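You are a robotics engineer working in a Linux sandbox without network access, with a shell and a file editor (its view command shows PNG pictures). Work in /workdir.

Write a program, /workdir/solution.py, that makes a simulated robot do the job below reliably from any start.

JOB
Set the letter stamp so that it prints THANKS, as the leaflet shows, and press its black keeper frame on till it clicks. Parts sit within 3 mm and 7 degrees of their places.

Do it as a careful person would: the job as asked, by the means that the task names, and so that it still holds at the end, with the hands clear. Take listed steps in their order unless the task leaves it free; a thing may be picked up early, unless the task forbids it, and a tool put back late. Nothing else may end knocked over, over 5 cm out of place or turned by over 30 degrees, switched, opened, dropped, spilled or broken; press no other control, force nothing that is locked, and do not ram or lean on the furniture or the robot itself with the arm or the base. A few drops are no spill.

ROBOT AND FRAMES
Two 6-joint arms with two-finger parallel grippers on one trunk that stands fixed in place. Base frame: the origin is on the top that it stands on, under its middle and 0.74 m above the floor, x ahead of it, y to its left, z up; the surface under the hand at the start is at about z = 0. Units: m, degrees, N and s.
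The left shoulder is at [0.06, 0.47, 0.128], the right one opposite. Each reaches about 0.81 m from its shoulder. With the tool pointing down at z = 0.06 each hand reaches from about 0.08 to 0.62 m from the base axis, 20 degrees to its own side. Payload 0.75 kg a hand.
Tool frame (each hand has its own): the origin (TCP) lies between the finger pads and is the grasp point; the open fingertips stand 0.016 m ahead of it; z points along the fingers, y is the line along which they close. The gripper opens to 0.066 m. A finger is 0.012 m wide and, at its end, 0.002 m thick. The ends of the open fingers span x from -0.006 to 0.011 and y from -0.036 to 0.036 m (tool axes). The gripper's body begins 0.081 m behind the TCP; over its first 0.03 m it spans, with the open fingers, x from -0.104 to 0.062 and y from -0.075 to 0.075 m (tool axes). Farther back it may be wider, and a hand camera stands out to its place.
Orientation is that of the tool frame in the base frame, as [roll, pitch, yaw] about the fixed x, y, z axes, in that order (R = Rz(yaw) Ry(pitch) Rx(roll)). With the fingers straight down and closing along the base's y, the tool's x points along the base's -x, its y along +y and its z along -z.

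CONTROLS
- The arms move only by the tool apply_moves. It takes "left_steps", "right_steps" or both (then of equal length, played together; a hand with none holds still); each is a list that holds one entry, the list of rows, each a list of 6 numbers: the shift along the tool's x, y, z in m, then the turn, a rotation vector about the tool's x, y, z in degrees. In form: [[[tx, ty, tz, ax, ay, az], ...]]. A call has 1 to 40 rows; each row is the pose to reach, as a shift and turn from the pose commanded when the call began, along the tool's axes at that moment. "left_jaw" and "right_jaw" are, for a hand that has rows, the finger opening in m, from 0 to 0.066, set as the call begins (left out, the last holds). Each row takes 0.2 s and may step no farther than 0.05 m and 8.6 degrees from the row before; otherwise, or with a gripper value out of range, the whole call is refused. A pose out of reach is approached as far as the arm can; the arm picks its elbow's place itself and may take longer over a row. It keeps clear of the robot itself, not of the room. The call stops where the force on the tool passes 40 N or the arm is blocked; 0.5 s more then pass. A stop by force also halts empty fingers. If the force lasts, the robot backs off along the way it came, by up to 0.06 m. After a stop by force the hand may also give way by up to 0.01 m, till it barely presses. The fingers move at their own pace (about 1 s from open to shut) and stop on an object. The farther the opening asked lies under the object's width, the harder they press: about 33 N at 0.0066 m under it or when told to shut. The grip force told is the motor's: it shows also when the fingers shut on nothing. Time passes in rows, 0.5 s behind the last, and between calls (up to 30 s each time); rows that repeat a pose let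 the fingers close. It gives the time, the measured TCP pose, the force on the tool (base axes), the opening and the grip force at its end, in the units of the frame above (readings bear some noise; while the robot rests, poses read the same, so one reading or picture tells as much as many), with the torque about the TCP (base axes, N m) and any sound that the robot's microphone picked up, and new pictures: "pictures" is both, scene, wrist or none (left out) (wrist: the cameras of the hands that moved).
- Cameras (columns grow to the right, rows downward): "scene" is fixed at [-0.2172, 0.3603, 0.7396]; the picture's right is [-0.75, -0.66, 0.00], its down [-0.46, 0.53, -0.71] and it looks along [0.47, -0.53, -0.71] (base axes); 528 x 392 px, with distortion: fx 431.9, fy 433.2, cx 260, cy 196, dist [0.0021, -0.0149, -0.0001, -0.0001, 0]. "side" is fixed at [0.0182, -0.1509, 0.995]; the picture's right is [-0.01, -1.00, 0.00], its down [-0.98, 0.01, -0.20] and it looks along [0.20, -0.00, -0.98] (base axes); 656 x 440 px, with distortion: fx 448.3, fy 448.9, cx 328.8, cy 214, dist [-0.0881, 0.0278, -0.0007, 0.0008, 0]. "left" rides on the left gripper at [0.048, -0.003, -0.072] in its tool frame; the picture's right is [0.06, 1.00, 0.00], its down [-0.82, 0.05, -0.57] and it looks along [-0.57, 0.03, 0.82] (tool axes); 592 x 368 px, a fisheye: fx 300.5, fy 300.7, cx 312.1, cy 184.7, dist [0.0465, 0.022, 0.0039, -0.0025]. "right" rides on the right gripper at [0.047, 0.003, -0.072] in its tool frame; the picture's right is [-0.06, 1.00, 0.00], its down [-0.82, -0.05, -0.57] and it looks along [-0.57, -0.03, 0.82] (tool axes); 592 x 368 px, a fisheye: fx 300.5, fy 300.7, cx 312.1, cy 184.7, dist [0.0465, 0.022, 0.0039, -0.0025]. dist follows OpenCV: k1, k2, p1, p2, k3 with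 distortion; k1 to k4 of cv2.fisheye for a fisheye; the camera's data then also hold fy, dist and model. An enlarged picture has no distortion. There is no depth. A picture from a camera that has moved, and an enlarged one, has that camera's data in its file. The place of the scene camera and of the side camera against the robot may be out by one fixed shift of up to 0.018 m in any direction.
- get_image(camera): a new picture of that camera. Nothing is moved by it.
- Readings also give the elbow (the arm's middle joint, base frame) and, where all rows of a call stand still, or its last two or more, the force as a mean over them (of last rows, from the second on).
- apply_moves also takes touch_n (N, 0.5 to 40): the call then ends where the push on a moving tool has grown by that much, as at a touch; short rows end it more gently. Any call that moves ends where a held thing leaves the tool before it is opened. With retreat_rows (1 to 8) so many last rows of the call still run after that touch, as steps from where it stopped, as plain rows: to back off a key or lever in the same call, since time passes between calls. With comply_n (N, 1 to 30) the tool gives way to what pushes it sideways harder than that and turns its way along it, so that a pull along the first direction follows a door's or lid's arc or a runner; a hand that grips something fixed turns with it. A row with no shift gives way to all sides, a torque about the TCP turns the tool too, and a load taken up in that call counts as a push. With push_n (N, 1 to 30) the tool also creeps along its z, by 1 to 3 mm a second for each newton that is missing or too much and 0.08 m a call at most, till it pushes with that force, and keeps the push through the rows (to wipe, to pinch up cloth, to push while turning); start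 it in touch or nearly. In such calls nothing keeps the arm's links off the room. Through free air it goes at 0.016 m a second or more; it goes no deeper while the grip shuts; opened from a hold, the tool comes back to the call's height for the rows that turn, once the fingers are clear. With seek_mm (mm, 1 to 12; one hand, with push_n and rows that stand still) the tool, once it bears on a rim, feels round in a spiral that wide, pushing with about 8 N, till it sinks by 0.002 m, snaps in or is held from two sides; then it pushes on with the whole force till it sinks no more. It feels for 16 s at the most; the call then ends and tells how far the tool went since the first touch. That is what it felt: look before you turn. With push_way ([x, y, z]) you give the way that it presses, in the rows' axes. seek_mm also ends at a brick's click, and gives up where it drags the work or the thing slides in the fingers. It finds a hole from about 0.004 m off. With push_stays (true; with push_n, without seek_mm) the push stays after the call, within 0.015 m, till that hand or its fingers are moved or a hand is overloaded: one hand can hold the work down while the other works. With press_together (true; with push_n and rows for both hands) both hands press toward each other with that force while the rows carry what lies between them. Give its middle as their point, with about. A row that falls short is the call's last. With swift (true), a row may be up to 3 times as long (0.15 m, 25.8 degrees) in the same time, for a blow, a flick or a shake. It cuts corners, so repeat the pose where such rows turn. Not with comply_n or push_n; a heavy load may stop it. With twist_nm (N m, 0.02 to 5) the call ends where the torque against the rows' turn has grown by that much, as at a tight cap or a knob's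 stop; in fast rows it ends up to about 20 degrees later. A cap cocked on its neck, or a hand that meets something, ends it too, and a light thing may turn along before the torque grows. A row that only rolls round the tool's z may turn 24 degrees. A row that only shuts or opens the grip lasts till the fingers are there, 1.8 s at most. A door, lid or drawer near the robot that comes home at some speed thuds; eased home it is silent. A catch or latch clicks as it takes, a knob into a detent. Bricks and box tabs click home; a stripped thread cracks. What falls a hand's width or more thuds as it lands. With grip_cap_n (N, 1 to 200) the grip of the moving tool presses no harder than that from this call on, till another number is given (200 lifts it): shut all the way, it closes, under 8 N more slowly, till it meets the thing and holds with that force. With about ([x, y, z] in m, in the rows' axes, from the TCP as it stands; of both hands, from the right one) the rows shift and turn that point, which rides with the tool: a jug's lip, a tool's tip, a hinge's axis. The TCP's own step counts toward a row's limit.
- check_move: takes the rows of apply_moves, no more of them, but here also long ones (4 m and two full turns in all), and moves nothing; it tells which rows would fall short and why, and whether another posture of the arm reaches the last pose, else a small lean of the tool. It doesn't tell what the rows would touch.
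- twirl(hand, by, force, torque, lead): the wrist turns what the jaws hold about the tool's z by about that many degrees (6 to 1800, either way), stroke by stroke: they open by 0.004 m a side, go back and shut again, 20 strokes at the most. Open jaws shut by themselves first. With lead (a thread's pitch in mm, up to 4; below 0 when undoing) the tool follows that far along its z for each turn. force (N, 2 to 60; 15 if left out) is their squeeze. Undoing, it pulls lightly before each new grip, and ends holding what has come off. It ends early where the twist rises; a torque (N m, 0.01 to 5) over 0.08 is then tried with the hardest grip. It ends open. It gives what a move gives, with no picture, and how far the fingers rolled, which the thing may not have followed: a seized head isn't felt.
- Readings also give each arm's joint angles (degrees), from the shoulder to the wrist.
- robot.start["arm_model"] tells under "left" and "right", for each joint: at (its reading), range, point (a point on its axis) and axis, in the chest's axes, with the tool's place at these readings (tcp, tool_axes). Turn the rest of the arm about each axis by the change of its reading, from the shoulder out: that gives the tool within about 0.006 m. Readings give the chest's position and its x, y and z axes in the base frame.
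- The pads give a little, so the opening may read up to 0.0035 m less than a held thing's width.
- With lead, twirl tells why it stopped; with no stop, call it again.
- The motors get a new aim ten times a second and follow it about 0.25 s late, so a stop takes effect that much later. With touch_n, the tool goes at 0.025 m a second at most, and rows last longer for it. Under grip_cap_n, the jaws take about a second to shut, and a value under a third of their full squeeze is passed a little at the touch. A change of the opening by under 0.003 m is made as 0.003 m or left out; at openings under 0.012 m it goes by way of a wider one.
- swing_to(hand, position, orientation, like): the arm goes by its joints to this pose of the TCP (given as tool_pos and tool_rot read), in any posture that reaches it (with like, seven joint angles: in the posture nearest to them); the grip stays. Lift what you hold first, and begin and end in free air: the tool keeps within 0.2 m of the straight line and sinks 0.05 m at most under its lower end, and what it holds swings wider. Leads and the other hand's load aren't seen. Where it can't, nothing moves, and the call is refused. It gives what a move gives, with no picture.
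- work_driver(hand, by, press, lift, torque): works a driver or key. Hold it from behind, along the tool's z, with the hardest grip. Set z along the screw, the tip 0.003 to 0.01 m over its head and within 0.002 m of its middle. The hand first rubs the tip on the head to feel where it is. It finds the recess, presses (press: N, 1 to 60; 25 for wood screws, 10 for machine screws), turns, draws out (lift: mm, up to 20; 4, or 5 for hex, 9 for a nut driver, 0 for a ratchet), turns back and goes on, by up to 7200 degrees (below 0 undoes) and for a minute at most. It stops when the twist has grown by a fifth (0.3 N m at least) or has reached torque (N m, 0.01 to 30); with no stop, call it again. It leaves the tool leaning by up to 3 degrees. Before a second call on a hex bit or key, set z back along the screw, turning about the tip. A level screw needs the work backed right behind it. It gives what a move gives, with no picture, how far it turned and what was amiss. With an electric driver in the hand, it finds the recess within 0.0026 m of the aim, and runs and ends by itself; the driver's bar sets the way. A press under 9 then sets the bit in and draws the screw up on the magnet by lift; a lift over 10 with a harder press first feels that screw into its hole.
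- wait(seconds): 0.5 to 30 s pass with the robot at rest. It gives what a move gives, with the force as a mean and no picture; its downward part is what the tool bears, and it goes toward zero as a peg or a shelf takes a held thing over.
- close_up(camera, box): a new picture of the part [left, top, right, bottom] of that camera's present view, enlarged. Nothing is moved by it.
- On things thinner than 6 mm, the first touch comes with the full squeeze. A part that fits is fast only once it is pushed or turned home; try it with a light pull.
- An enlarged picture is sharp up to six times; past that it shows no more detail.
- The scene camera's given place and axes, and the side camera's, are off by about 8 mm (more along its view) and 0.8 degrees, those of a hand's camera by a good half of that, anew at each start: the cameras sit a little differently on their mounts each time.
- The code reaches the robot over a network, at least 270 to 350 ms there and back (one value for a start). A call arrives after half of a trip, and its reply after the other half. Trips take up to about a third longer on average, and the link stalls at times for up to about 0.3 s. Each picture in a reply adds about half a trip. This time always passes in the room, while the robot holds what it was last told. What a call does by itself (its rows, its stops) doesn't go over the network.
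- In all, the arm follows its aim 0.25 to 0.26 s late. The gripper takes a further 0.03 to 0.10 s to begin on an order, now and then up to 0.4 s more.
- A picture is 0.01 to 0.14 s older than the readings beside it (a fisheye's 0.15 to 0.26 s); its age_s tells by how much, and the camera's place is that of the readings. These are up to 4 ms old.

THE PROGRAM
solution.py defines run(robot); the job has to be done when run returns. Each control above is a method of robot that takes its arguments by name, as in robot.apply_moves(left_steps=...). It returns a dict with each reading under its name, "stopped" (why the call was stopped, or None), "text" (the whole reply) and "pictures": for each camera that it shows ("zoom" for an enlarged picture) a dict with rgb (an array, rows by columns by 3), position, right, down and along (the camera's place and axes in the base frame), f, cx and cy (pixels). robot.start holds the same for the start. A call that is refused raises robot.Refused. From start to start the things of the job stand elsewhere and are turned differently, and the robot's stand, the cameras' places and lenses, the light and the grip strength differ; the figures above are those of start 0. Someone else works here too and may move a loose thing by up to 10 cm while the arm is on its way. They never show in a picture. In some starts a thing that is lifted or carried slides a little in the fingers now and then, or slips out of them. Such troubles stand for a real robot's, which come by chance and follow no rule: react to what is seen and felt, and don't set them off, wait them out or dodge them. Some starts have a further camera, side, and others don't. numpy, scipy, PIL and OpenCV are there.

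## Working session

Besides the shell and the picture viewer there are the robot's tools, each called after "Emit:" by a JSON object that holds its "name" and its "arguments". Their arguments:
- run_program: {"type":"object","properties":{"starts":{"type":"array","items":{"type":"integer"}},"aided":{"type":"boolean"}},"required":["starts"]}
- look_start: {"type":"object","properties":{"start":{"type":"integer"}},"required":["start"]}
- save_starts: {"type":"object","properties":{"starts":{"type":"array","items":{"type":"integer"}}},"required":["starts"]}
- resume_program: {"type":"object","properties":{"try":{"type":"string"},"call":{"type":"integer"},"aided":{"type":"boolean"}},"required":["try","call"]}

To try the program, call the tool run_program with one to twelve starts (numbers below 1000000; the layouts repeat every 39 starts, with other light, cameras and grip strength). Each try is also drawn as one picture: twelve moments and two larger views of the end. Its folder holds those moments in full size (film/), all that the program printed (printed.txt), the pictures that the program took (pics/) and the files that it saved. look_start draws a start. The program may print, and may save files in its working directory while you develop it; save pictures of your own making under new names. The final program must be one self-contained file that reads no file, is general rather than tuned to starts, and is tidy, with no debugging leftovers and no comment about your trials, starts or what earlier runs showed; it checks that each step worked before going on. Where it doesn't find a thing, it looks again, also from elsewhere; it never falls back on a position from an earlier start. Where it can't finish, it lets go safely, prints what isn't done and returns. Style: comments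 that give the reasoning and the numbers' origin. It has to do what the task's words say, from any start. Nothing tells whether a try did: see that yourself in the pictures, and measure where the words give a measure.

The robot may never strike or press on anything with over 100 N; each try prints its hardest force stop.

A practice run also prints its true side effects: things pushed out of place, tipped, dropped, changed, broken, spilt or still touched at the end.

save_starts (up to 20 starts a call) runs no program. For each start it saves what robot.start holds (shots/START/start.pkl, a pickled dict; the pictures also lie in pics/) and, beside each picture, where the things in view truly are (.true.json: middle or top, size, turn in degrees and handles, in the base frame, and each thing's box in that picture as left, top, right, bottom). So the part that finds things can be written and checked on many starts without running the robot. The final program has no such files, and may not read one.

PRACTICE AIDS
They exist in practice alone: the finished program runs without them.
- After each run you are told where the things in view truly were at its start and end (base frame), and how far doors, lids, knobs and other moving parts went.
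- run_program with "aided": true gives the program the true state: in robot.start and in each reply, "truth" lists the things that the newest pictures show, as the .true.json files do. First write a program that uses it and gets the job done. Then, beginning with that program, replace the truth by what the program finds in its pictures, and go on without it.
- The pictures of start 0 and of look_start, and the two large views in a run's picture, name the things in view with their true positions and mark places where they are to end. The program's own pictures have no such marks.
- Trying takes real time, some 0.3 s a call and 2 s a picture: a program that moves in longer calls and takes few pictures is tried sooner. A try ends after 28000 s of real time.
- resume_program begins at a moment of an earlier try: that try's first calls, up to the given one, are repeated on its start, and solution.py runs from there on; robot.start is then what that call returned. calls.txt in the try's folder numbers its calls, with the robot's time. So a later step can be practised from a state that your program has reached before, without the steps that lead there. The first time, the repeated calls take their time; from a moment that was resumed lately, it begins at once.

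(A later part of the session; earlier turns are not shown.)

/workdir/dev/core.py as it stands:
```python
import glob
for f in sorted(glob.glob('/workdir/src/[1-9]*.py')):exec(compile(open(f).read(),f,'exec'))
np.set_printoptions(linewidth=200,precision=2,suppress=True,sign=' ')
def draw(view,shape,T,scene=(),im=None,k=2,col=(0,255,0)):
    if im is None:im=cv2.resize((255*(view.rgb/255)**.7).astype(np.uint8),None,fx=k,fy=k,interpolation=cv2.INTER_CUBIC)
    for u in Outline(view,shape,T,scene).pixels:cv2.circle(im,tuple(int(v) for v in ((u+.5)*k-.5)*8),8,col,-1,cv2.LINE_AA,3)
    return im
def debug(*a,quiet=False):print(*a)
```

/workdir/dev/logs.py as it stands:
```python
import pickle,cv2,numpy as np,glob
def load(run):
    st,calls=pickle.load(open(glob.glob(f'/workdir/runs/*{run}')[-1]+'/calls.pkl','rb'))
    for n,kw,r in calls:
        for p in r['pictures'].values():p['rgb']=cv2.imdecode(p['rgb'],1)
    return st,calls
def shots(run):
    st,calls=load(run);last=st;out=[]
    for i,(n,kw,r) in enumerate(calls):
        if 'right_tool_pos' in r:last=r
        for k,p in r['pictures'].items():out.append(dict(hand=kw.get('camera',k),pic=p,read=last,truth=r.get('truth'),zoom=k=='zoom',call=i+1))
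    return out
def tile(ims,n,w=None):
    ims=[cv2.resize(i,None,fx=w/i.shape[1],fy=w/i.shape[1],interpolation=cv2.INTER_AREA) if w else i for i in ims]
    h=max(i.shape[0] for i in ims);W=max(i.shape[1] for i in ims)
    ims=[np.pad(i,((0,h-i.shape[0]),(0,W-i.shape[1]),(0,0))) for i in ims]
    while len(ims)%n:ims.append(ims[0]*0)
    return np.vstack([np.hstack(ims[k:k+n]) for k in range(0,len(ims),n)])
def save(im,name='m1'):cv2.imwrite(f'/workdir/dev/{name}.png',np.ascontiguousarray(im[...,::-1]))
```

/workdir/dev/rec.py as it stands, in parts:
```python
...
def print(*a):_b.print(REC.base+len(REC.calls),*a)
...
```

Emit:
{"name": "run_program", "arguments": {"starts": [156,157,158,159,160,161,162,163,164,165]}}

```text
start 156: the program ran to its end; ended at 608 s after 238 calls; force stops 0; side effects: none; picture: runs/030_start156/film.png
truly, at the start (base frame, m): maple stamp mount middle [0.157, -0.146, 0.016], turned -6.0 degrees; red letter block middle [0.17, 0.239, 0.015], turned 51.0 degrees; orange letter block middle [0.335, -0.375, 0.015], turned 160.0 degrees; yellow letter block middle [0.292, 0.178, 0.015], turned 157.0 degrees; green letter block middle [0.253, 0.03, 0.015], turned -166.0 degrees; blue letter block middle [0.316, -0.274, 0.015], turned 2.0 degrees; purple letter block middle [0.42, -0.167, 0.015], turned 114.0 degrees; black keeper frame middle [0.36, -0.06, 0.015], turned -90.0 degrees; treats chalkboard middle [0.375, 0.37, 0.072], turned -90.0 degrees; terrazzo sign foot middle [0.28, 0.54, 0.016], turned -90.0 degrees; leaflet middle [0.594, 0.63, 0.133], turned -90.0 degrees; white ball finial middle [0.245, 0.38, 0.011], turned -90.0 degrees; teal letter block middle [0.303, -0.2, 0.015], turned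 -90.0 degrees; grooved post middle [0.317, 0.725, 0.08], turned 0.0 degrees; white ball finial middle [0.245, 0.322, 0.011], turned -90.0 degrees; grooved post middle [0.253, 0.725, 0.08], turned 0.0 degrees
truly, at the end (base frame, m): maple stamp mount middle [0.157, -0.148, 0.016], turned -6.0 degrees; red letter block middle [0.103, -0.142, 0.031], turned 174.0 degrees; orange letter block middle [0.125, -0.144, 0.031], turned -6.0 degrees; yellow letter block middle [0.147, -0.147, 0.031], turned 174.0 degrees; green letter block middle [0.168, -0.149, 0.031], turned -6.0 degrees; blue letter block middle [0.19, -0.151, 0.031], turned 174.0 degrees; purple letter block middle [0.212, -0.153, 0.031], turned -6.0 degrees; black keeper frame middle [0.157, -0.148, 0.028], turned -6.0 degrees; treats chalkboard middle [0.375, 0.37, 0.072], turned -90.0 degrees; white ball finial middle [0.245, 0.38, 0.011], turned -90.0 degrees; white ball finial middle [0.245, 0.322, 0.011], turned -90.0 degrees; terrazzo sign foot middle [0.28, 0.54, 0.016], turned -90.0 degrees; teal letter block middle [0.303, -0.2, 0.015], turned -90.0 degrees; pink letter block middle [0.303, 0.14, 0.015], turned -90.0 degrees; grooved post middle [0.317, 0.725, 0.08], turned 0.0 degrees; grooved post middle [0.253, 0.725, 0.08], turned 0.0 degrees
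27 moved Y [ 0.291 -0.183] 0.89
27 moved Y [ 0.298 -0.204] 0.93
27 T left 3.1 [ 0.15 -0.05  0.  ]
72 slide [-1.2 -0.1 -1.7  0.2  0.3  0. ]
84 A left 3.3 [ 0.15 -0.05  0.  ]
101 A: A is not where it was
103 moved A [ 0.242 -0.058] 0.91
138 slide [-1.4 -0.1  1.6  0.3 -0.4 -0.5]
187 slide [-1.8 -0.2 -1.2  0.   0.1  0.2]
233 # apply_moves {'heard': 'snap'}
234 pressed right 0.004 25 [-0.7, -2.7, 22.1]
236 The stamp is set and its keeper has clicked.

start 157: the program ran to its end; ended at 513 s after 217 calls; force stops 0; side effects: none; picture: runs/030_start157/film.png
truly, at the start (base frame, m): maple stamp mount middle [0.153, -0.128, 0.016], turned -151.0 degrees; red letter block middle [0.292, -0.307, 0.015], turned 173.0 degrees; orange letter block middle [0.412, 0.11, 0.015], turned 78.0 degrees; yellow letter block middle [0.263, 0.0, 0.015], turned -140.0 degrees; green letter block middle [0.298, -0.104, 0.015], turned 72.0 degrees; blue letter block middle [0.375, -0.386, 0.015], turned 45.0 degrees; purple letter block middle [0.123, -0.033, 0.015], turned 147.0 degrees; black keeper frame middle [0.36, -0.06, 0.015], turned -90.0 degrees; pink letter block middle [0.303, 0.14, 0.015], turned -90.0 degrees; teal letter block middle [0.303, -0.2, 0.015], turned -90.0 degrees; leaflet middle [0.573, -0.082, 0.133], turned -90.0 degrees; white ball finial middle [0.245, 0.322, 0.011], turned -90.0 degrees; treats chalkboard middle [0.375, 0.37, 0.072], turned -90.0 degrees; white ball finial middle [0.245, 0.38, 0.011], turned -90.0 degrees
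truly, at the end (base frame, m): maple stamp mount middle [0.153, -0.13, 0.016], turned -151.0 degrees; red letter block middle [0.201, -0.103, 0.031], turned 29.0 degrees; orange letter block middle [0.182, -0.114, 0.031], turned -151.0 degrees; yellow letter block middle [0.162, -0.124, 0.031], turned 29.0 degrees; green letter block middle [0.143, -0.135, 0.031], turned -151.0 degrees; blue letter block middle [0.124, -0.146, 0.031], turned 29.0 degrees; purple letter block middle [0.105, -0.156, 0.031], turned 29.0 degrees; black keeper frame middle [0.153, -0.13, 0.028], turned -151.0 degrees; treats chalkboard middle [0.375, 0.37, 0.072], turned -90.0 degrees; white ball finial middle [0.245, 0.38, 0.011], turned -90.0 degrees; white ball finial middle [0.245, 0.322, 0.011], turned -90.0 degrees; terrazzo sign foot middle [0.28, 0.54, 0.016], turned -90.0 degrees; teal letter block middle [0.303, -0.2, 0.015], turned -90.0 degrees; pink letter block middle [0.303, 0.14, 0.015], turned -90.0 degrees; grooved post middle [0.317, 0.725, 0.08], turned 0.0 degrees; grooved post middle [0.253, 0.725, 0.08], turned 0.0 degrees
47 H left 3.0 [ 0.15 -0.05  0.  ]
119 hold 0.68 0
212 # apply_moves {'heard': 'snap'}
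213 pressed right 0.004 21 [-1.3, -0.5, 19.9]
215 The stamp is set and its keeper has clicked.

start 158: the program ran to its end; ended at 522 s after 207 calls; force stops 0; side effects: none; picture: runs/030_start158/film.png
truly, at the start (base frame, m): maple stamp mount middle [0.102, -0.283, 0.016], turned 136.0 degrees; red letter block middle [0.234, -0.015, 0.015], turned -26.0 degrees; orange letter block middle [0.301, -0.244, 0.015], turned 178.0 degrees; yellow letter block middle [0.357, 0.128, 0.015], turned 6.0 degrees; green letter block middle [0.278, -0.116, 0.015], turned -88.0 degrees; blue letter block middle [0.213, -0.087, 0.015], turned 114.0 degrees; purple letter block middle [0.122, -0.153, 0.015], turned 96.0 degrees; black keeper frame middle [0.36, -0.06, 0.015], turned -90.0 degrees; treats chalkboard middle [0.375, 0.37, 0.072], turned -90.0 degrees; terrazzo sign foot middle [0.28, 0.54, 0.016], turned -90.0 degrees; white ball finial middle [0.245, 0.38, 0.011], turned -90.0 degrees; leaflet middle [0.594, 0.63, 0.133], turned -90.0 degrees; grooved post middle [0.317, 0.725, 0.08], turned 0.0 degrees; white ball finial middle [0.245, 0.322, 0.011], turned -90.0 degrees; grooved post middle [0.253, 0.725, 0.08], turned 0.0 degrees; teal letter block middle [0.303, -0.2, 0.015], turned -90.0 degrees
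truly, at the end (base frame, m): maple stamp mount middle [0.102, -0.282, 0.016], turned 136.0 degrees; red letter block middle [0.062, -0.244, 0.031], turned 136.0 degrees; orange letter block middle [0.078, -0.259, 0.031], turned 136.0 degrees; yellow letter block middle [0.094, -0.275, 0.031], turned 136.0 degrees; green letter block middle [0.11, -0.29, 0.031], turned 136.0 degrees; blue letter block middle [0.125, -0.305, 0.031], turned 136.0 degrees; purple letter block middle [0.141, -0.321, 0.031], turned -44.0 degrees; black keeper frame middle [0.102, -0.282, 0.028], turned 136.0 degrees; treats chalkboard middle [0.375, 0.37, 0.072], turned -90.0 degrees; white ball finial middle [0.245, 0.38, 0.011], turned -90.0 degrees; white ball finial middle [0.245, 0.322, 0.011], turned -90.0 degrees; terrazzo sign foot middle [0.28, 0.54, 0.016], turned -90.0 degrees; teal letter block middle [0.303, -0.2, 0.015], turned -90.0 degrees; pink letter block middle [0.303, 0.14, 0.015], turned -90.0 degrees; grooved post middle [0.317, 0.725, 0.08], turned 0.0 degrees; grooved post middle [0.253, 0.725, 0.08], turned 0.0 degrees
47 H right 2.3 
67 A left 5.8 [ 0.15 -0.05  0.  ]
81 A right 2.8 
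104 N right 3.9 
127 K right 4.4 
136 slide [-0.3 -0.4 -2.2 -0.9  0.1 -0.2]
147 S right 4.4 
170 keeper right 4.6 
202 # apply_moves {'heard': 'snap'}
203 pressed right 0.009 17 [0.0, 1.4, 22.5]
205 The stamp is set and its keeper has clicked.

start 159: the program ran to its end; ended at 496 s after 203 calls; force stops 0; side effects: none; picture: runs/030_start159/film.png
truly, at the start (base frame, m): maple stamp mount middle [0.212, -0.251, 0.016], turned -56.0 degrees; red letter block middle [0.181, 0.141, 0.015], turned -105.0 degrees; orange letter block middle [0.293, -0.001, 0.015], turned 153.0 degrees; yellow letter block middle [0.44, 0.011, 0.015], turned -142.0 degrees; green letter block middle [0.435, -0.08, 0.015], turned 94.0 degrees; blue letter block middle [0.359, -0.348, 0.015], turned -24.0 degrees; purple letter block middle [0.216, 0.069, 0.015], turned -105.0 degrees; black keeper frame middle [0.36, -0.06, 0.015], turned -90.0 degrees; pink letter block middle [0.303, 0.14, 0.015], turned -90.0 degrees; teal letter block middle [0.303, -0.2, 0.015], turned -90.0 degrees; leaflet middle [0.582, -0.063, 0.133], turned -92.0 degrees; white ball finial middle [0.245, 0.322, 0.011], turned -90.0 degrees; treats chalkboard middle [0.375, 0.37, 0.072], turned -90.0 degrees; white ball finial middle [0.245, 0.38, 0.011], turned -90.0 degrees
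truly, at the end (base frame, m): maple stamp mount middle [0.213, -0.255, 0.016], turned -56.0 degrees; red letter block middle [0.244, -0.301, 0.031], turned -56.0 degrees; orange letter block middle [0.231, -0.283, 0.031], turned 124.0 degrees; yellow letter block middle [0.219, -0.264, 0.031], turned -56.0 degrees; green letter block middle [0.207, -0.246, 0.031], turned -56.0 degrees; blue letter block middle [0.195, -0.228, 0.031], turned -56.0 degrees; purple letter block middle [0.183, -0.209, 0.031], turned -56.0 degrees; black keeper frame middle [0.213, -0.255, 0.028], turned 124.0 degrees; treats chalkboard middle [0.375, 0.37, 0.072], turned -90.0 degrees; white ball finial middle [0.245, 0.38, 0.011], turned -90.0 degrees; white ball finial middle [0.245, 0.322, 0.011], turned -90.0 degrees; terrazzo sign foot middle [0.28, 0.54, 0.016], turned -90.0 degrees; teal letter block middle [0.303, -0.2, 0.015], turned -90.0 degrees; pink letter block middle [0.303, 0.14, 0.015], turned -90.0 degrees; grooved post middle [0.317, 0.725, 0.08], turned 0.0 degrees; grooved post middle [0.253, 0.725, 0.08], turned 0.0 degrees
27 T right 2.2 
76 A right 2.3 
87 slide [ 0.6  0.1 -2.6 -0.4 -0.4 -0.3]
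198 # apply_moves {'heard': 'snap'}
199 pressed right 0.004 29 [-2.1, -0.9, 22.7]
201 The stamp is set and its keeper has clicked.

start 160: the program ran to its end; ended at 553 s after 221 calls; force stops 0; side effects: none; picture: runs/030_start160/film.png
truly, at the start (base frame, m): maple stamp mount middle [0.174, -0.173, 0.016], turned -89.0 degrees; red letter block middle [0.158, 0.207, 0.015], turned 64.0 degrees; orange letter block middle [0.428, -0.233, 0.015], turned -34.0 degrees; yellow letter block middle [0.414, 0.093, 0.015], turned -171.0 degrees; green letter block middle [0.427, 0.013, 0.015], turned -90.0 degrees; blue letter block middle [0.169, 0.033, 0.015], turned 51.0 degrees; purple letter block middle [0.095, 0.077, 0.015], turned -116.0 degrees; black keeper frame middle [0.36, -0.06, 0.015], turned -90.0 degrees; pink letter block middle [0.303, 0.14, 0.015], turned -90.0 degrees; teal letter block middle [0.303, -0.2, 0.015], turned -90.0 degrees; leaflet middle [0.598, -0.138, 0.133], turned -89.0 degrees; white ball finial middle [0.245, 0.322, 0.011], turned -90.0 degrees; treats chalkboard middle [0.375, 0.37, 0.072], turned -90.0 degrees; white ball finial middle [0.245, 0.38, 0.011], turned -90.0 degrees
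truly, at the end (base frame, m): maple stamp mount middle [0.174, -0.174, 0.016], turned -89.0 degrees; red letter block middle [0.173, -0.12, 0.031], turned 91.0 degrees; orange letter block middle [0.174, -0.142, 0.031], turned -89.0 degrees; yellow letter block middle [0.174, -0.164, 0.031], turned 91.0 degrees; green letter block middle [0.174, -0.186, 0.031], turned -90.0 degrees; blue letter block middle [0.174, -0.208, 0.031], turned 91.0 degrees; purple letter block middle [0.175, -0.23, 0.031], turned 91.0 degrees; black keeper frame middle [0.174, -0.174, 0.028], turned -89.0 degrees; treats chalkboard middle [0.375, 0.37, 0.072], turned -90.0 degrees; white ball finial middle [0.245, 0.38, 0.011], turned -90.0 degrees; white ball finial middle [0.245, 0.322, 0.011], turned -90.0 degrees; terrazzo sign foot middle [0.28, 0.54, 0.016], turned -90.0 degrees; teal letter block middle [0.303, -0.2, 0.015], turned -90.0 degrees; pink letter block middle [0.303, 0.14, 0.015], turned -90.0 degrees; grooved post middle [0.317, 0.725, 0.08], turned 0.0 degrees; grooved post middle [0.253, 0.725, 0.08], turned 0.0 degrees
68 A left 3.3 [ 0.15 -0.05  0.  ]
79 slide [ 0.7  0.2 -4.8 -0.1 -0.6 -0. ]
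106 N right 2.0 
216 # apply_moves {'heard': 'snap'}
217 pressed right 0.004 25 [-1.1, -2.0, 21.6]
219 The stamp is set and its keeper has clicked.

start 161: the program ran to its end; ended at 575 s after 230 calls; force stops 0; side effects: none; picture: runs/030_start161/film.png
truly, at the start (base frame, m): maple stamp mount middle [0.154, 0.076, 0.016], turned 48.0 degrees; red letter block middle [0.045, 0.109, 0.015], turned -108.0 degrees; orange letter block middle [0.154, -0.119, 0.015], turned -165.0 degrees; yellow letter block middle [0.257, 0.085, 0.015], turned -107.0 degrees; green letter block middle [0.224, -0.297, 0.015], turned 142.0 degrees; blue letter block middle [0.122, -0.229, 0.015], turned -150.0 degrees; purple letter block middle [0.236, -0.096, 0.015], turned 171.0 degrees; black keeper frame middle [0.31, -0.06, 0.015], turned -90.0 degrees; treats chalkboard middle [0.325, 0.37, 0.072], turned -90.0 degrees; leaflet middle [0.544, 0.63, 0.133], turned -90.0 degrees; terrazzo sign foot middle [0.23, 0.54, 0.016], turned -90.0 degrees; white ball finial middle [0.195, 0.38, 0.011], turned -90.0 degrees; grooved post middle [0.267, 0.725, 0.08], turned 0.0 degrees; teal letter block middle [0.253, -0.2, 0.015], turned -90.0 degrees; white ball finial middle [0.195, 0.322, 0.011], turned -90.0 degrees; grooved post middle [0.203, 0.725, 0.08], turned 0.0 degrees
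truly, at the end (base frame, m): maple stamp mount middle [0.154, 0.076, 0.016], turned 47.0 degrees; red letter block middle [0.191, 0.116, 0.031], turned 47.0 degrees; orange letter block middle [0.177, 0.1, 0.031], turned 47.0 degrees; yellow letter block middle [0.162, 0.084, 0.031], turned 47.0 degrees; green letter block middle [0.147, 0.067, 0.031], turned 48.0 degrees; blue letter block middle [0.132, 0.051, 0.031], turned 48.0 degrees; purple letter block middle [0.117, 0.035, 0.031], turned -133.0 degrees; black keeper frame middle [0.154, 0.076, 0.028], turned 47.0 degrees; treats chalkboard middle [0.325, 0.37, 0.072], turned -90.0 degrees; white ball finial middle [0.195, 0.38, 0.011], turned -90.0 degrees; white ball finial middle [0.195, 0.322, 0.011], turned -90.0 degrees; terrazzo sign foot middle [0.23, 0.54, 0.016], turned -90.0 degrees; teal letter block middle [0.253, -0.2, 0.015], turned -90.0 degrees; pink letter block middle [0.253, 0.14, 0.015], turned -90.0 degrees; leaflet middle [0.544, 0.63, 0.133], turned -90.0 degrees; grooved post middle [0.267, 0.725, 0.08], turned 0.0 degrees
111 hold 0.68 0
115 hold 0.65 0
187 nudged [ 0.1  1.8 11.5  0.2 -0.1 -0.2]
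190 hold 0.31 8
190 slide [-2.1 -0.4  0.6 -1.4  7.5 -0.1]
190 keeper: keeper has slid in the fingers
194 hold 0.86 32
225 # apply_moves {'heard': 'snap'}
226 pressed left 0.004 25 [-0.6, 2.4, 23.5]
228 The stamp is set and its keeper has clicked.

start 162: the program ran to its end; ended at 475 s after 195 calls; force stops 0; side effects: none; picture: runs/030_start162/film.png
truly, at the start (base frame, m): maple stamp mount middle [0.151, -0.054, 0.016], turned -70.0 degrees; red letter block middle [0.282, -0.262, 0.015], turned -112.0 degrees; orange letter block middle [0.22, -0.339, 0.015], turned -10.0 degrees; yellow letter block middle [0.274, -0.144, 0.015], turned 35.0 degrees; green letter block middle [0.233, -0.071, 0.015], turned 62.0 degrees; blue letter block middle [0.21, -0.231, 0.015], turned 6.0 degrees; purple letter block middle [0.235, -0.005, 0.015], turned -85.0 degrees; black keeper frame middle [0.36, -0.06, 0.015], turned -90.0 degrees; treats chalkboard middle [0.375, 0.37, 0.072], turned -90.0 degrees; terrazzo sign foot middle [0.28, 0.54, 0.016], turned -90.0 degrees; white ball finial middle [0.245, 0.38, 0.011], turned -90.0 degrees; leaflet middle [0.594, 0.63, 0.133], turned -90.0 degrees; white ball finial middle [0.245, 0.322, 0.011], turned -90.0 degrees; grooved post middle [0.317, 0.725, 0.08], turned 0.0 degrees; grooved post middle [0.253, 0.725, 0.08], turned 0.0 degrees; teal letter block middle [0.303, -0.2, 0.015], turned -90.0 degrees
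truly, at the end (base frame, m): maple stamp mount middle [0.15, -0.054, 0.016], turned -70.0 degrees; red letter block middle [0.131, -0.003, 0.031], turned 110.0 degrees; orange letter block middle [0.138, -0.023, 0.031], turned -70.0 degrees; yellow letter block middle [0.146, -0.044, 0.031], turned 110.0 degrees; green letter block middle [0.153, -0.065, 0.031], turned -70.0 degrees; blue letter block middle [0.161, -0.085, 0.031], turned 110.0 degrees; purple letter block middle [0.168, -0.106, 0.031], turned 110.0 degrees; black keeper frame middle [0.15, -0.054, 0.028], turned -70.0 degrees; treats chalkboard middle [0.375, 0.37, 0.072], turned -90.0 degrees; white ball finial middle [0.245, 0.38, 0.011], turned -90.0 degrees; white ball finial middle [0.245, 0.322, 0.011], turned -90.0 degrees; terrazzo sign foot middle [0.28, 0.54, 0.016], turned -90.0 degrees; teal letter block middle [0.303, -0.2, 0.015], turned -90.0 degrees; pink letter block middle [0.303, 0.14, 0.015], turned -90.0 degrees; leaflet middle [0.553, -0.137, 0.133], turned -73.0 degrees; grooved post middle [0.317, 0.725, 0.08], turned 0.0 degrees
98 hold 0.94 19
115 slide [ 0.1 -0.2 -3.2  0.1  0.7 -0.2]
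171 nudged [-1.7  1.2 11.4  0.4  0.6  0.1]
190 # apply_moves {'heard': 'snap'}
191 pressed right 0.004 25 [-1.4, -3.7, 25.8]
193 The stamp is set and its keeper has clicked.

start 163: the program ran to its end; ended at 568 s after 239 calls; force stops 0; side effects: none; picture: runs/030_start163/film.png
truly, at the start (base frame, m): maple stamp mount middle [0.294, -0.044, 0.016], turned -93.0 degrees; red letter block middle [0.298, -0.244, 0.015], turned -75.0 degrees; orange letter block middle [0.428, -0.105, 0.015], turned 72.0 degrees; yellow letter block middle [0.321, 0.072, 0.015], turned -6.0 degrees; green letter block middle [0.271, -0.334, 0.015], turned -105.0 degrees; blue letter block middle [0.174, -0.089, 0.015], turned 37.0 degrees; purple letter block middle [0.172, -0.175, 0.015], turned -132.0 degrees; black keeper frame middle [0.36, -0.06, 0.015], turned -90.0 degrees; treats chalkboard middle [0.375, 0.37, 0.072], turned -90.0 degrees; terrazzo sign foot middle [0.28, 0.54, 0.016], turned -90.0 degrees; leaflet middle [0.594, 0.63, 0.133], turned -90.0 degrees; white ball finial middle [0.245, 0.38, 0.011], turned -90.0 degrees; grooved post middle [0.317, 0.725, 0.08], turned 0.0 degrees; white ball finial middle [0.245, 0.322, 0.011], turned -90.0 degrees; grooved post middle [0.253, 0.725, 0.08], turned 0.0 degrees; teal letter block middle [0.303, -0.2, 0.015], turned -90.0 degrees
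truly, at the end (base frame, m): maple stamp mount middle [0.29, -0.043, 0.016], turned -93.0 degrees; red letter block middle [0.293, 0.011, 0.031], turned 87.0 degrees; orange letter block middle [0.292, -0.01, 0.031], turned 87.0 degrees; yellow letter block middle [0.291, -0.032, 0.031], turned 87.0 degrees; green letter block middle [0.29, -0.054, 0.031], turned 88.0 degrees; blue letter block middle [0.289, -0.076, 0.031], turned 87.0 degrees; purple letter block middle [0.288, -0.098, 0.031], turned 87.0 degrees; black keeper frame middle [0.29, -0.043, 0.028], turned -93.0 degrees; treats chalkboard middle [0.375, 0.37, 0.072], turned -90.0 degrees; white ball finial middle [0.245, 0.38, 0.011], turned -90.0 degrees; white ball finial middle [0.245, 0.322, 0.011], turned -90.0 degrees; terrazzo sign foot middle [0.28, 0.54, 0.016], turned -90.0 degrees; teal letter block middle [0.303, -0.2, 0.015], turned -90.0 degrees; pink letter block middle [0.303, 0.14, 0.015], turned -90.0 degrees; grooved post middle [0.317, 0.725, 0.08], turned 0.0 degrees; grooved post middle [0.253, 0.725, 0.08], turned 0.0 degrees
98 nudged [-2.6 -0.7  8.7 -0.3  0.7 -0.2]
100 A: A did not go in
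127 slide [ 0.4 -0.2  2.  -0.1 -0.   0.1]
133 nudged [-1.1  0.5 -0.6  0.1  0.7  0.1]
142 K: K is not where it was
144 moved K [ 0.095 -0.104] 0.86
234 # apply_moves {'heard': 'snap'}
235 pressed right 0.004 25 [-3.9, -8.1, 22.4]
237 The stamp is set and its keeper has clicked.

start 164: the program ran to its end; ended at 522 s after 224 calls; force stops 0; side effects: none; picture: runs/030_start164/film.png
truly, at the start (base frame, m): maple stamp mount middle [0.382, -0.309, 0.016], turned -112.0 degrees; red letter block middle [0.333, 0.126, 0.015], turned -74.0 degrees; orange letter block middle [0.27, -0.076, 0.015], turned -1.0 degrees; yellow letter block middle [0.202, -0.048, 0.015], turned -17.0 degrees; green letter block middle [0.204, -0.204, 0.015], turned -168.0 degrees; blue letter block middle [0.189, -0.139, 0.015], turned -26.0 degrees; purple letter block middle [0.414, -0.035, 0.015], turned 62.0 degrees; black keeper frame middle [0.355, -0.111, 0.015], turned -89.0 degrees; treats chalkboard middle [0.375, 0.32, 0.072], turned -90.0 degrees; terrazzo sign foot middle [0.28, 0.49, 0.016], turned -90.0 degrees; grooved post middle [0.317, 0.675, 0.08], turned 0.0 degrees; leaflet middle [0.594, 0.58, 0.133], turned -90.0 degrees; grooved post middle [0.253, 0.675, 0.08], turned 0.0 degrees; white ball finial middle [0.245, 0.33, 0.011], turned -90.0 degrees; white ball finial middle [0.245, 0.272, 0.011], turned -90.0 degrees; teal letter block middle [0.303, -0.25, 0.015], turned -90.0 degrees
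truly, at the end (base frame, m): maple stamp mount middle [0.384, -0.308, 0.016], turned -112.0 degrees; red letter block middle [0.404, -0.257, 0.031], turned 68.0 degrees; orange letter block middle [0.396, -0.277, 0.031], turned 68.0 degrees; yellow letter block middle [0.388, -0.298, 0.031], turned 68.0 degrees; green letter block middle [0.38, -0.318, 0.031], turned 68.0 degrees; blue letter block middle [0.372, -0.338, 0.031], turned 68.0 degrees; purple letter block middle [0.363, -0.359, 0.031], turned 68.0 degrees; black keeper frame middle [0.384, -0.308, 0.028], turned -112.0 degrees; treats chalkboard middle [0.375, 0.32, 0.072], turned -90.0 degrees; white ball finial middle [0.245, 0.33, 0.011], turned -90.0 degrees; terrazzo sign foot middle [0.28, 0.49, 0.016], turned -90.0 degrees; white ball finial middle [0.245, 0.272, 0.011], turned -90.0 degrees; teal letter block middle [0.303, -0.25, 0.015], turned -90.0 degrees; grooved post middle [0.317, 0.675, 0.08], turned 0.0 degrees; grooved post middle [0.253, 0.675, 0.08], turned 0.0 degrees; pink letter block middle [0.303, 0.09, 0.015], turned -90.0 degrees
27 T left 3.0 [ 0.15 -0.05  0.  ]
154 slide [-0.9  0.2  0.6 -0.  -2.   0.6]
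162 nudged [ 1.5 -2.7  9.  -0.1 -1.   0.4]
164 S: S did not go in
219 # apply_moves {'heard': 'snap'}
220 pressed right 0.004 25 [3.2, 1.0, 23.1]
222 The stamp is set and its keeper has clicked.

start 165: the program ran to its end; ended at 448 s after 194 calls; force stops 0; side effects: none; picture: runs/030_start165/film.png
truly, at the start (base frame, m): maple stamp mount middle [0.126, -0.11, 0.016], turned -169.0 degrees; red letter block middle [0.353, -0.37, 0.015], turned 25.0 degrees; orange letter block middle [0.45, -0.157, 0.015], turned -97.0 degrees; yellow letter block middle [0.177, 0.026, 0.015], turned 47.0 degrees; green letter block middle [0.261, -0.131, 0.015], turned -120.0 degrees; blue letter block middle [0.263, -0.245, 0.015], turned -150.0 degrees; purple letter block middle [0.219, -0.216, 0.015], turned 23.0 degrees; black keeper frame middle [0.36, -0.16, 0.015], turned -90.0 degrees; grooved post middle [0.317, 0.625, 0.08], turned 0.0 degrees; teal letter block middle [0.303, -0.3, 0.015], turned -90.0 degrees; leaflet middle [0.594, 0.53, 0.133], turned -90.0 degrees; treats chalkboard middle [0.375, 0.27, 0.072], turned -90.0 degrees; terrazzo sign foot middle [0.28, 0.44, 0.016], turned -90.0 degrees; grooved post middle [0.253, 0.625, 0.08], turned 0.0 degrees; white ball finial middle [0.245, 0.28, 0.011], turned -90.0 degrees; leaflet middle [0.591, -0.158, 0.133], turned -86.0 degrees
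truly, at the end (base frame, m): maple stamp mount middle [0.125, -0.11, 0.016], turned -169.0 degrees; red letter block middle [0.18, -0.1, 0.031], turned 11.0 degrees; orange letter block middle [0.157, -0.104, 0.031], turned -169.0 degrees; yellow letter block middle [0.136, -0.109, 0.031], turned 11.0 degrees; green letter block middle [0.114, -0.113, 0.031], turned 11.0 degrees; blue letter block middle [0.093, -0.117, 0.031], turned 11.0 degrees; purple letter block middle [0.071, -0.121, 0.031], turned 11.0 degrees; black keeper frame middle [0.125, -0.11, 0.028], turned -169.0 degrees; treats chalkboard middle [0.375, 0.27, 0.072], turned -90.0 degrees; terrazzo sign foot middle [0.28, 0.44, 0.016], turned -90.0 degrees; teal letter block middle [0.303, -0.3, 0.015], turned -90.0 degrees; white ball finial middle [0.245, 0.28, 0.011], turned -90.0 degrees; white ball finial middle [0.245, 0.222, 0.011], turned -90.0 degrees; grooved post middle [0.317, 0.625, 0.08], turned 0.0 degrees; grooved post middle [0.253, 0.625, 0.08], turned 0.0 degrees; leaflet middle [0.594, 0.53, 0.133], turned -90.0 degrees
97 hold 0.65 1
116 hold 0.68 0
189 # apply_moves {'heard': 'snap'}
190 pressed right 0.004 25 [0.3, 0.9, 23.0]
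192 The stamp is set and its keeper has clicked.
```

View /workdir/runs/030_start159/film.png

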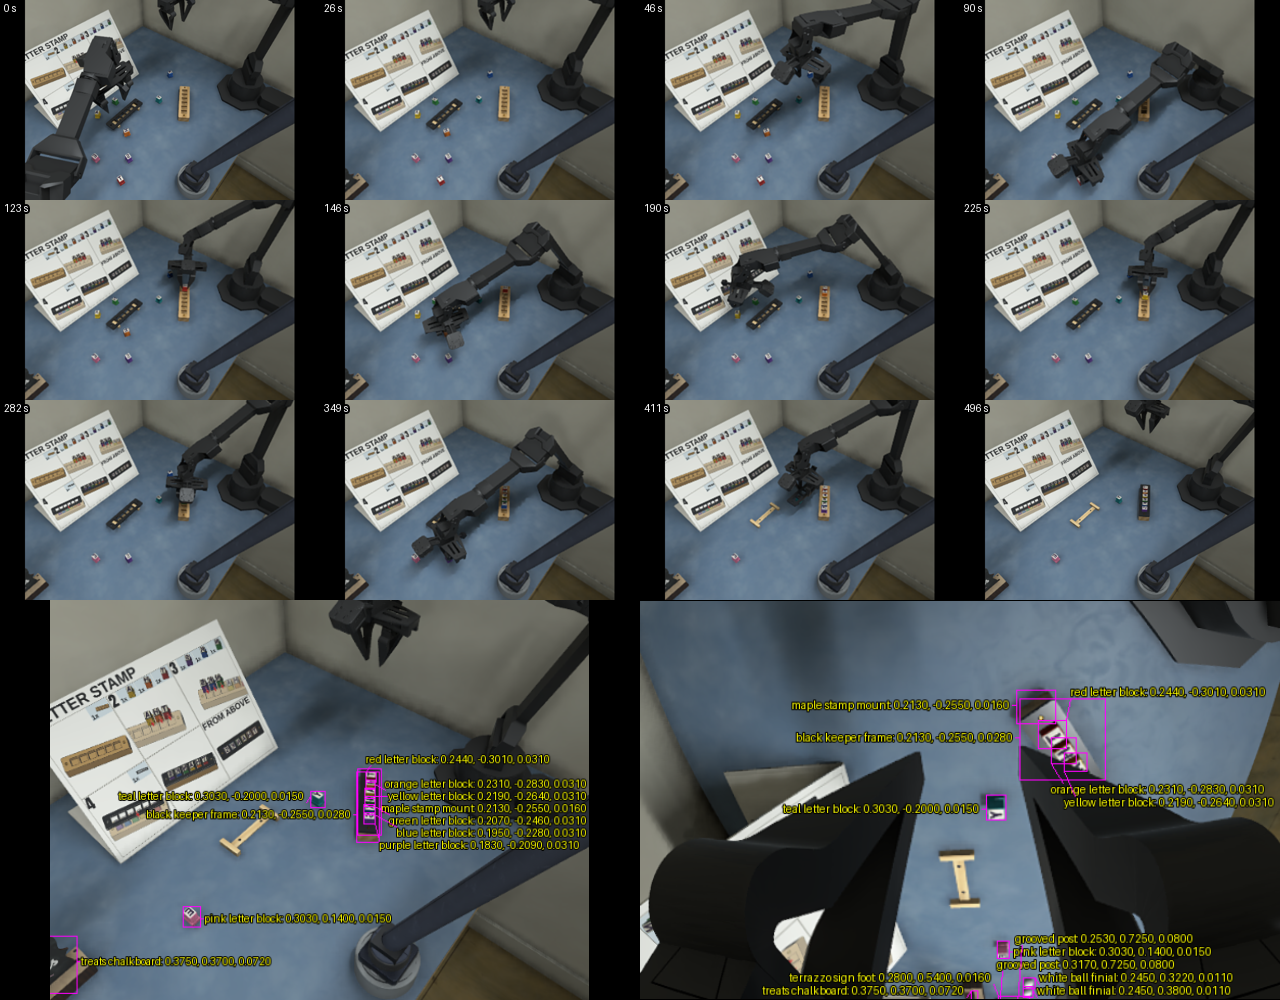

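```bash
cd /workdir; ls runs | head -30; ls runs/030_start159 runs/030_start159/film; ls runs/001*/pics runs/002*/pics | head -60
```

```text
003_start6
004_start6
005_start4
006_start4
007_start6
008_start13
008_start7
009_start14
009_start9
010_start14
011_start0
011_start2
011_start30
011_start35
011_start37
011_start5
012_start9
013_start9
014_start9
015_start1
016_start39
016_start41
016_start43
016_start47
016_start51
016_start56
017_start57
017_start63
017_start65
017_start69
runs/030_start159:
calls.pkl
calls.txt
film
film.png
log.txt
pics
printed.txt
solution.py
states.pkl

runs/030_start159/film:
00_0s.png
01_26s.png
02_46s.png
03_90s.png
04_123s.png
05_146s.png
06_190s.png
07_225s.png
08_282s.png
09_349s.png
10_411s.png
11_496s.pngls: cannot access 'runs/001*/pics': No such file or directory
ls: cannot access 'runs/002*/pics': No such file or directory
```

```bash
cd /workdir; ls pics | head; ls runs/003_start6 runs/003_start6/pics | head -40; ls shots | head -50 | tr '\n' ' '; ls runs/030_start159/pics | tail -5; cat dev/pics.py
```

```text
runs/003_start6:
blocks.png
calls.txt
film
film.png
keeper.png
leaf.png
mount.png
panel0.png
panel1.png
panel2.png
panel3.png
panel4.png
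panel5.png
pics
printed.txt
solution.py

runs/003_start6/pics:
000_left.json
000_left.png
000_right.json
000_right.png
000_scene.json
000_scene.png
000_side.json
000_side.png
001_zoom.json
001_zoom.png
002_zoom.json
002_zoom.png
003_zoom.json
003_zoom.png
004_zoom.json
004_zoom.png
005_zoom.json
005_zoom.png
006_zoom.json
006_zoom.png
007_zoom.json
0 1 10 11 12 13 14 15 16 17 18 19 2 20 21 22 23 24 25 26 27 28 29 3 30 31 32 33 34 35 36 37 38 4 5 6 7 8 9 221_right.png
222_zoom.json
222_zoom.png
226_right.json
226_right.png
"""pics.py run first last [n]: the plain pictures between two calls"""
from logs import *
import sys
a=sys.argv;S=[s for s in shots(a[1]) if int(a[2])<=s['call']<=int(a[3]) and (not s['zoom'] or a[5:])]
n=int(a[4]) if a[4:] else 3
save(tile([cv2.putText((255*(s['pic']['rgb']/255)**.75).astype(np.uint8),'%d %s'%(s['call'],s['hand']),(4,22),0,.8,(255,255,0),2) for s in S[:n*n]],n,1380//n))
```

```bash
cd /workdir; python3 -c "
from PIL import Image
import glob
a=Image.open('runs/003_start6/leaf.png').convert('RGB');print(a.size)
zs=sorted(glob.glob('runs/030_start159/pics/*zoom.png'))
b=Image.open(zs[-1]).convert('RGB');c=Image.open('runs/003_start6/panel5.png').convert('RGB');print(b.size,c.size)
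a.thumbnail((800,620));b.thumbnail((560,320));c.thumbnail((560,300))
o=Image.new('RGB',(1370,630));o.paste(a,(0,0));o.paste(b,(805,0));o.paste(c,(805,325));o.save('dev/m2.png')"
```

```text
(656, 444)
(592, 592) (656, 444)
```

View /workdir/dev/m2.png

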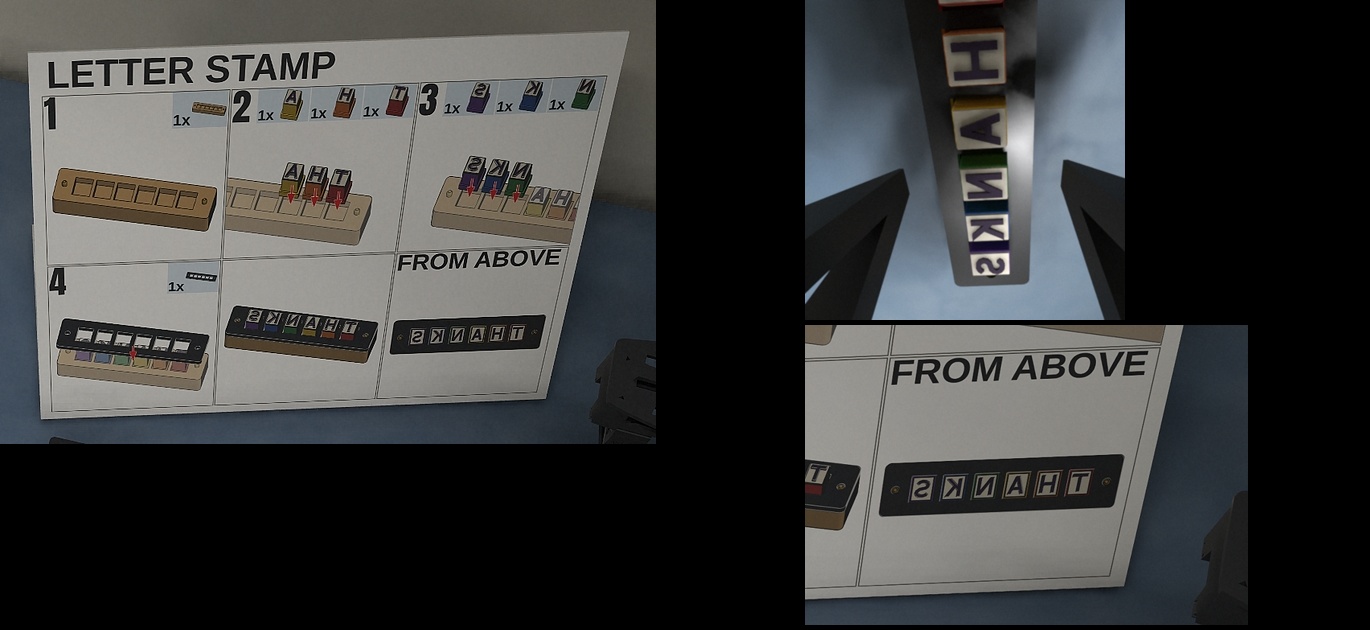

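View /workdir/runs/003_start6/blocks.png

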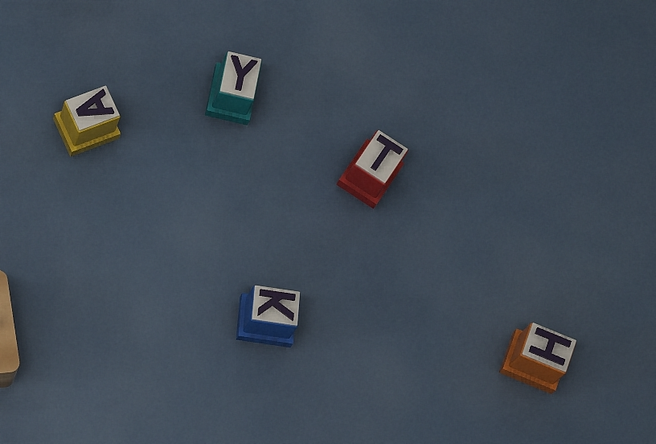

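```bash
cd /workdir; cat dev/replay.py; cat dev/logs.py; cat dev/fits.py; sed -n 1,60p dev/let.py
```

```text
from sv import *
import core,copy
class End(BaseException):pass
class Fake:
    class Refused(Exception):pass
    def __init__(s,run,stop=10**9):s.start,s.calls=load(run);s.i=0;s.stop=min(stop,len(s.calls))
    def __getattr__(s,n):
        def f(**kw):
            if s.i>=s.stop:raise End
            m,k,r=s.calls[s.i];s.i+=1
            if m!=n or ('pictures' in kw)!=('pictures' in k):print('diverged at',s.i,m,n);raise End
            return r
        return f
CUR=[None,None]
def restore(run,step,F):
    J=Job(F);F.i,_,(b,arms,rest),*J.why=pickle.load(open(glob.glob(f'/workdir/runs/*{run}')[-1]+'/states.pkl','rb'))[step]
    J.belief.__dict__.update(b);J.__dict__.update(rest)
    for h in arms:J.arms[h].__dict__.update(arms[h]);J.arms[h].grasp=J.arms[h].grasp and Grasp(*J.arms[h].grasp)
    return J
def play(run,step=None,stop=10**9,one=False):
    F=Fake(run,stop);J=restore(run,step,F) if step else Job(F);CUR[:]=J,F
    try:
        if step and J.why:
            w=getattr(core,J.why[0][0])('x');w.__dict__.update(J.why[0][1]);J.recover(w)
        J.do(J.to_do[0]) if one else J.work()
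    except End:pass
    except Exception as e:
        import traceback;print('EXC',traceback.format_exc()[-400:])
    return J,F
U=np.array([MM,MM,MM,DEG,DEG,DEG])

def state_of(J):
    arms={h:{k:({a:b for a,b in v.items() if a!='pictures'} if k=='reply' else tuple(v) if k=='grasp' and v else v) for k,v in A.__dict__.items() if k not in('robot','belief')} for h,A in J.arms.items()}
    return copy.deepcopy((J.belief.__dict__,arms,{k:v for k,v in J.__dict__.items() if k not in('robot','belief','arms')}))
def restate(run):
    S={};do=Job.do
    def do2(J,step):S.setdefault(step,(CUR[1].i,CUR[1].i,state_of(J)));do(J,step)
    Job.do=do2;play(run);Job.do=do
    pickle.dump(S,open(glob.glob(f'/workdir/runs/*{run}')[-1]+'/states.pkl','wb'));return {k:v[0] for k,v in S.items()}
import pickle,cv2,numpy as np,glob
def load(run):
    st,calls=pickle.load(open(glob.glob(f'/workdir/runs/*{run}')[-1]+'/calls.pkl','rb'))
    for n,kw,r in calls:
        for p in r['pictures'].values():p['rgb']=cv2.imdecode(p['rgb'],1)
    return st,calls
def shots(run):
    st,calls=load(run);last=st;out=[]
    for i,(n,kw,r) in enumerate(calls):
        if 'right_tool_pos' in r:last=r
        for k,p in r['pictures'].items():out.append(dict(hand=kw.get('camera',k),pic=p,read=last,truth=r.get('truth'),zoom=k=='zoom',call=i+1))
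    return out
def tile(ims,n,w=None):
    ims=[cv2.resize(i,None,fx=w/i.shape[1],fy=w/i.shape[1],interpolation=cv2.INTER_AREA) if w else i for i in ims]
    h=max(i.shape[0] for i in ims);W=max(i.shape[1] for i in ims)
    ims=[np.pad(i,((0,h-i.shape[0]),(0,W-i.shape[1]),(0,0))) for i in ims]
    while len(ims)%n:ims.append(ims[0]*0)
    return np.vstack([np.hstack(ims[k:k+n]) for k in range(0,len(ims),n)])
def save(im,name='m1'):cv2.imwrite(f'/workdir/dev/{name}.png',np.ascontiguousarray(im[...,::-1]))
"""fits.py run step stop name [first]: draw the fits of a thing"""
from replay import *
import core,sys
def fits(run,step,stop,names,first=0,quiet=True):
    out=[];f0=Belief.fit
    if quiet:core.debug=lambda *a,**k:None
    def fit(B,view,name,slack=0):
        f=f0(B,view,name,slack)
        if name in names and CUR[1].i>=first:out.append((CUR[1].i,name,view,f,B.seen_from(view,name),B.shape(name,view),B.scene(view,name),copy.deepcopy(B)))
        return f
    Belief.fit=fit;play(run,step,stop);Belief.fit=f0
    return out
def show(o,k=1.5):
    i,name,view,f,E,shape,scene,B=o
    im=draw(view,shape,E,scene,k=k,col=(255,0,0))
    if f.share:draw(view,shape,f.pose,scene,im,k=k)
    t='%d %s '%(i,name)+('share %.2f sur %.0f'%(f.share,f.surprise))
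    return cv2.putText(im,t,(4,18),0,.6,(255,255,0),2)
if __name__=='__main__':
    a=sys.argv;O=fits(a[1],a[2] if a[2]!='-' else None,int(a[3]),a[4].split(','),int(a[5]) if a[5:] else 0)
    for o in O:print(o[0],o[1],'%.2f %.0f'%(o[3].share,o[3].surprise),o[3].share and (to_twist(inverse(o[4])@o[3].pose)/U).round(1))
    save(tile([show(o) for o in O[:4]],2,760))
from core import *
from logs import *
import pickle,truth
COL=dict(T='red',H='orange',A='yellow',N='green',K='blue',S='purple',E='pink',Y='teal')
def camT(p):
    U,_,V=np.linalg.svd(np.array([p['right'],p['down'],p['along']]).T);T=np.eye(4);T[:3,:3]=U@V;T[:3,3]=p['position'];return T
items=[]
for r in (2,5,35,37):
    for s in shots(f'011_start{r}'):
        if s['zoom']:items.append((r,s['pic']))
for run,r in(('008_start7',7),('006_start4',4)):
    for l in pickle.load(open(f'../runs/{run}/log.pkl','rb')):
        if l['pic']['rgb'].shape[0]==592 and any(c in l['tag'] for c in COL.values()):items.append((r,l['pic']))
out={};ov=[]
for r,p in items:
    v=View('right',p,None,0);C=camT(p);th=truth.things(r)
    g=cv2.morphologyEx(p['rgb'].min(2),cv2.MORPH_CLOSE,np.ones((25,25)));m=(g>(np.median(g)+g[150:560,180:420].max())/2).astype(np.uint8)
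    n,lab,st,cen=cv2.connectedComponentsWithStats(m);ok=[i for i in range(1,n) if st[i,4]>2500]
    if not ok:continue
    i=min(ok,key=lambda i:norm(cen[i]-[296,380]));d=C[:3,:3]@np.r_[(cen[i]-[p['cx'],p['cy']])/p['f'],1];w=C[:3,3]+d*(.028-C[2,3])/d[2]
    L=min(COL,key=lambda L:norm(np.array(th[COL[L]+' letter block']['centre'][:2])-w[:2]) if COL[L]+' letter block' in th else 9);t=th[COL[L]+' letter block']
    yaw=[t[k] for k in t if 'turn' in k or 'yaw' in k][0]
    f=align(v,BLOCK,inverse(C)@pose(w[0],w[1],0,yaw*DEG),spread_of(2,5,3,3),[])
    print(r,L,'share %.2f'%f.share,f.count,'view',np.degrees(np.arccos(abs((inverse(f.pose)[:3,3]-[0,0,.03])[2])/norm(inverse(f.pose)[:3,3]-[0,0,.03]))).round())
    if f.share>.5:
        X,Y=np.meshgrid(np.arange(-100,101)*1e-4,np.arange(120,-121,-1)*1e-4);im=v.sample(v.rgb,v.project(apply(f.pose,np.stack([X,Y,X*0+.0296],-1))))
        out.setdefault(L,[]).append((np.linalg.norm(inverse(f.pose)[:2,3]),im))
    if len(ov)<4 and r in(35,7):ov.append(draw(v,BLOCK,f.pose,k=1)[250:550,150:450] if r==35 else draw(v,BLOCK,f.pose,k=1))
best={L:min(x,key=lambda a:a[0])[1] for L,x in out.items()};pickle.dump(best,open('/tmp/letters.pkl','wb'))
ims=[]
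for L,im in best.items():
    im=cv2.resize(np.clip(im*220/im.max(),0,255).astype(np.uint8),None,fx=1.5,fy=1.5)
    for k in range(-10,11,2):im[:,int(150.5+k*15)%301][::4]=(0,255,0);im[int(180.5+k*15)][::4]=(0,255,0)
    ims.append(im)
save(tile(ims+[cv2.resize(o,(301,301)) for o in ov[:3]],5))
```

```bash
cd /workdir/dev; cat core.py | head -20; cat sv.py | head -30; cat truth.py | head -30
```

```text
import glob
for f in sorted(glob.glob('/workdir/src/[1-9]*.py')):exec(compile(open(f).read(),f,'exec'))
np.set_printoptions(linewidth=200,precision=2,suppress=True,sign=' ')
def draw(view,shape,T,scene=(),im=None,k=2,col=(0,255,0)):
    if im is None:im=cv2.resize((255*(view.rgb/255)**.7).astype(np.uint8),None,fx=k,fy=k,interpolation=cv2.INTER_CUBIC)
    for u in Outline(view,shape,T,scene).pixels:cv2.circle(im,tuple(int(v) for v in ((u+.5)*k-.5)*8),8,col,-1,cv2.LINE_AA,3)
    return im
def debug(*a,quiet=False):print(*a)
from core import *
from logs import *
import truth,time,sys
COL=dict(T='red',H='orange',A='yellow',N='green',K='blue',S='purple',E='pink',Y='teal')
def true_of(r):
    th=truth.things(r);o={L:th.get(c+' letter block') for L,c in COL.items()};o['mount']=th.get('maple stamp mount');o['keeper']=th.get('black keeper frame')
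    k=o['keeper']['centre'];o['E']=o['E'] or dict(centre=[k[0]-.057,k[1]+.2],turn=-90);o['Y']=o['Y'] or dict(centre=[k[0]-.057,k[1]-.14],turn=-90)
    return {k:np.r_[t['centre'][:2],[t[a] for a in t if 'turn' in a or 'yaw' in a][0]] for k,t in o.items() if t}
def rd(r,h):return joints_for(h,pose(*r[h+'_tool_pos'],*(np.array(r[h+'_tool_rot'])[::-1]*DEG))),r[h+'_width']
def views(run,B):
    for s in shots(run):
        for h in HANDS:B.moved(h,*rd(s['read'],h))
        yield View(s['hand'],s['pic'],*rd(s['read'],s['hand']))
FP=[]
if __name__=='__main__':
  for r in (2,5,35,37):
    B=Belief();tr=true_of(r);ims=[];print('start',r)
    for i,v in zip(range(7),views(f'011_start{r}',B)):
        t=time.time();ok=B.observe(v,v.hand);F=find_letters(B,v);line=[]
        for sc,L,T in F:
            e=norm(T[:2,3]-tr[L][:2])*1e3;s=''
            if e>90 and sc>.62:
                u=v.project(apply(inverse(B.pose(v.hand+' camera',v))@T,[0,0,.029]));FP.append(cv2.putText(cv2.resize(cv2.getRectSubPix(v.rgb.astype(np.uint8),(60,60),tuple(u)),(150,150)),'%s %.2f'%(L,sc),(2,12),0,.45,(255,255,0)))
            if sc>.76 and e<90:
                if L not in B.things:B.place(L,T,spread_of(30,.1,.1,10))
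                if L in SAME_UPSIDE_DOWN and T[:3,0]@B.pose(L)[:3,0]<0:T=T@pose(yaw=np.pi)
                f=B.bearing(v,L,T);s='/%.0f'%(f.surprise) if f else '/none'
                if f and f.share>.6 and f.surprise<40:B.absorb(v,L,f)
            if sc>.72:line.append('%s %.2f (%.0f)%s'%(L,sc,e,s))
        print(' ',v.hand[0],ok,'%.1fs'%(time.time()-t),' '.join(line[:8]))
import json,glob,pickle,numpy as np
def things(s):
    th={}
    for f in sorted(glob.glob(f'/workdir/shots/{s%39}/pics/*.true.json')):
        for t in json.load(open(f))['things']:
            n=t['name']
            if n=='leaflet' and t['centre'][1]>0.4: n='leaflet2'
            th.setdefault(n,t)
    return th
def start(s): return pickle.load(open(f'/workdir/shots/{s}/start.pkl','rb'))
```

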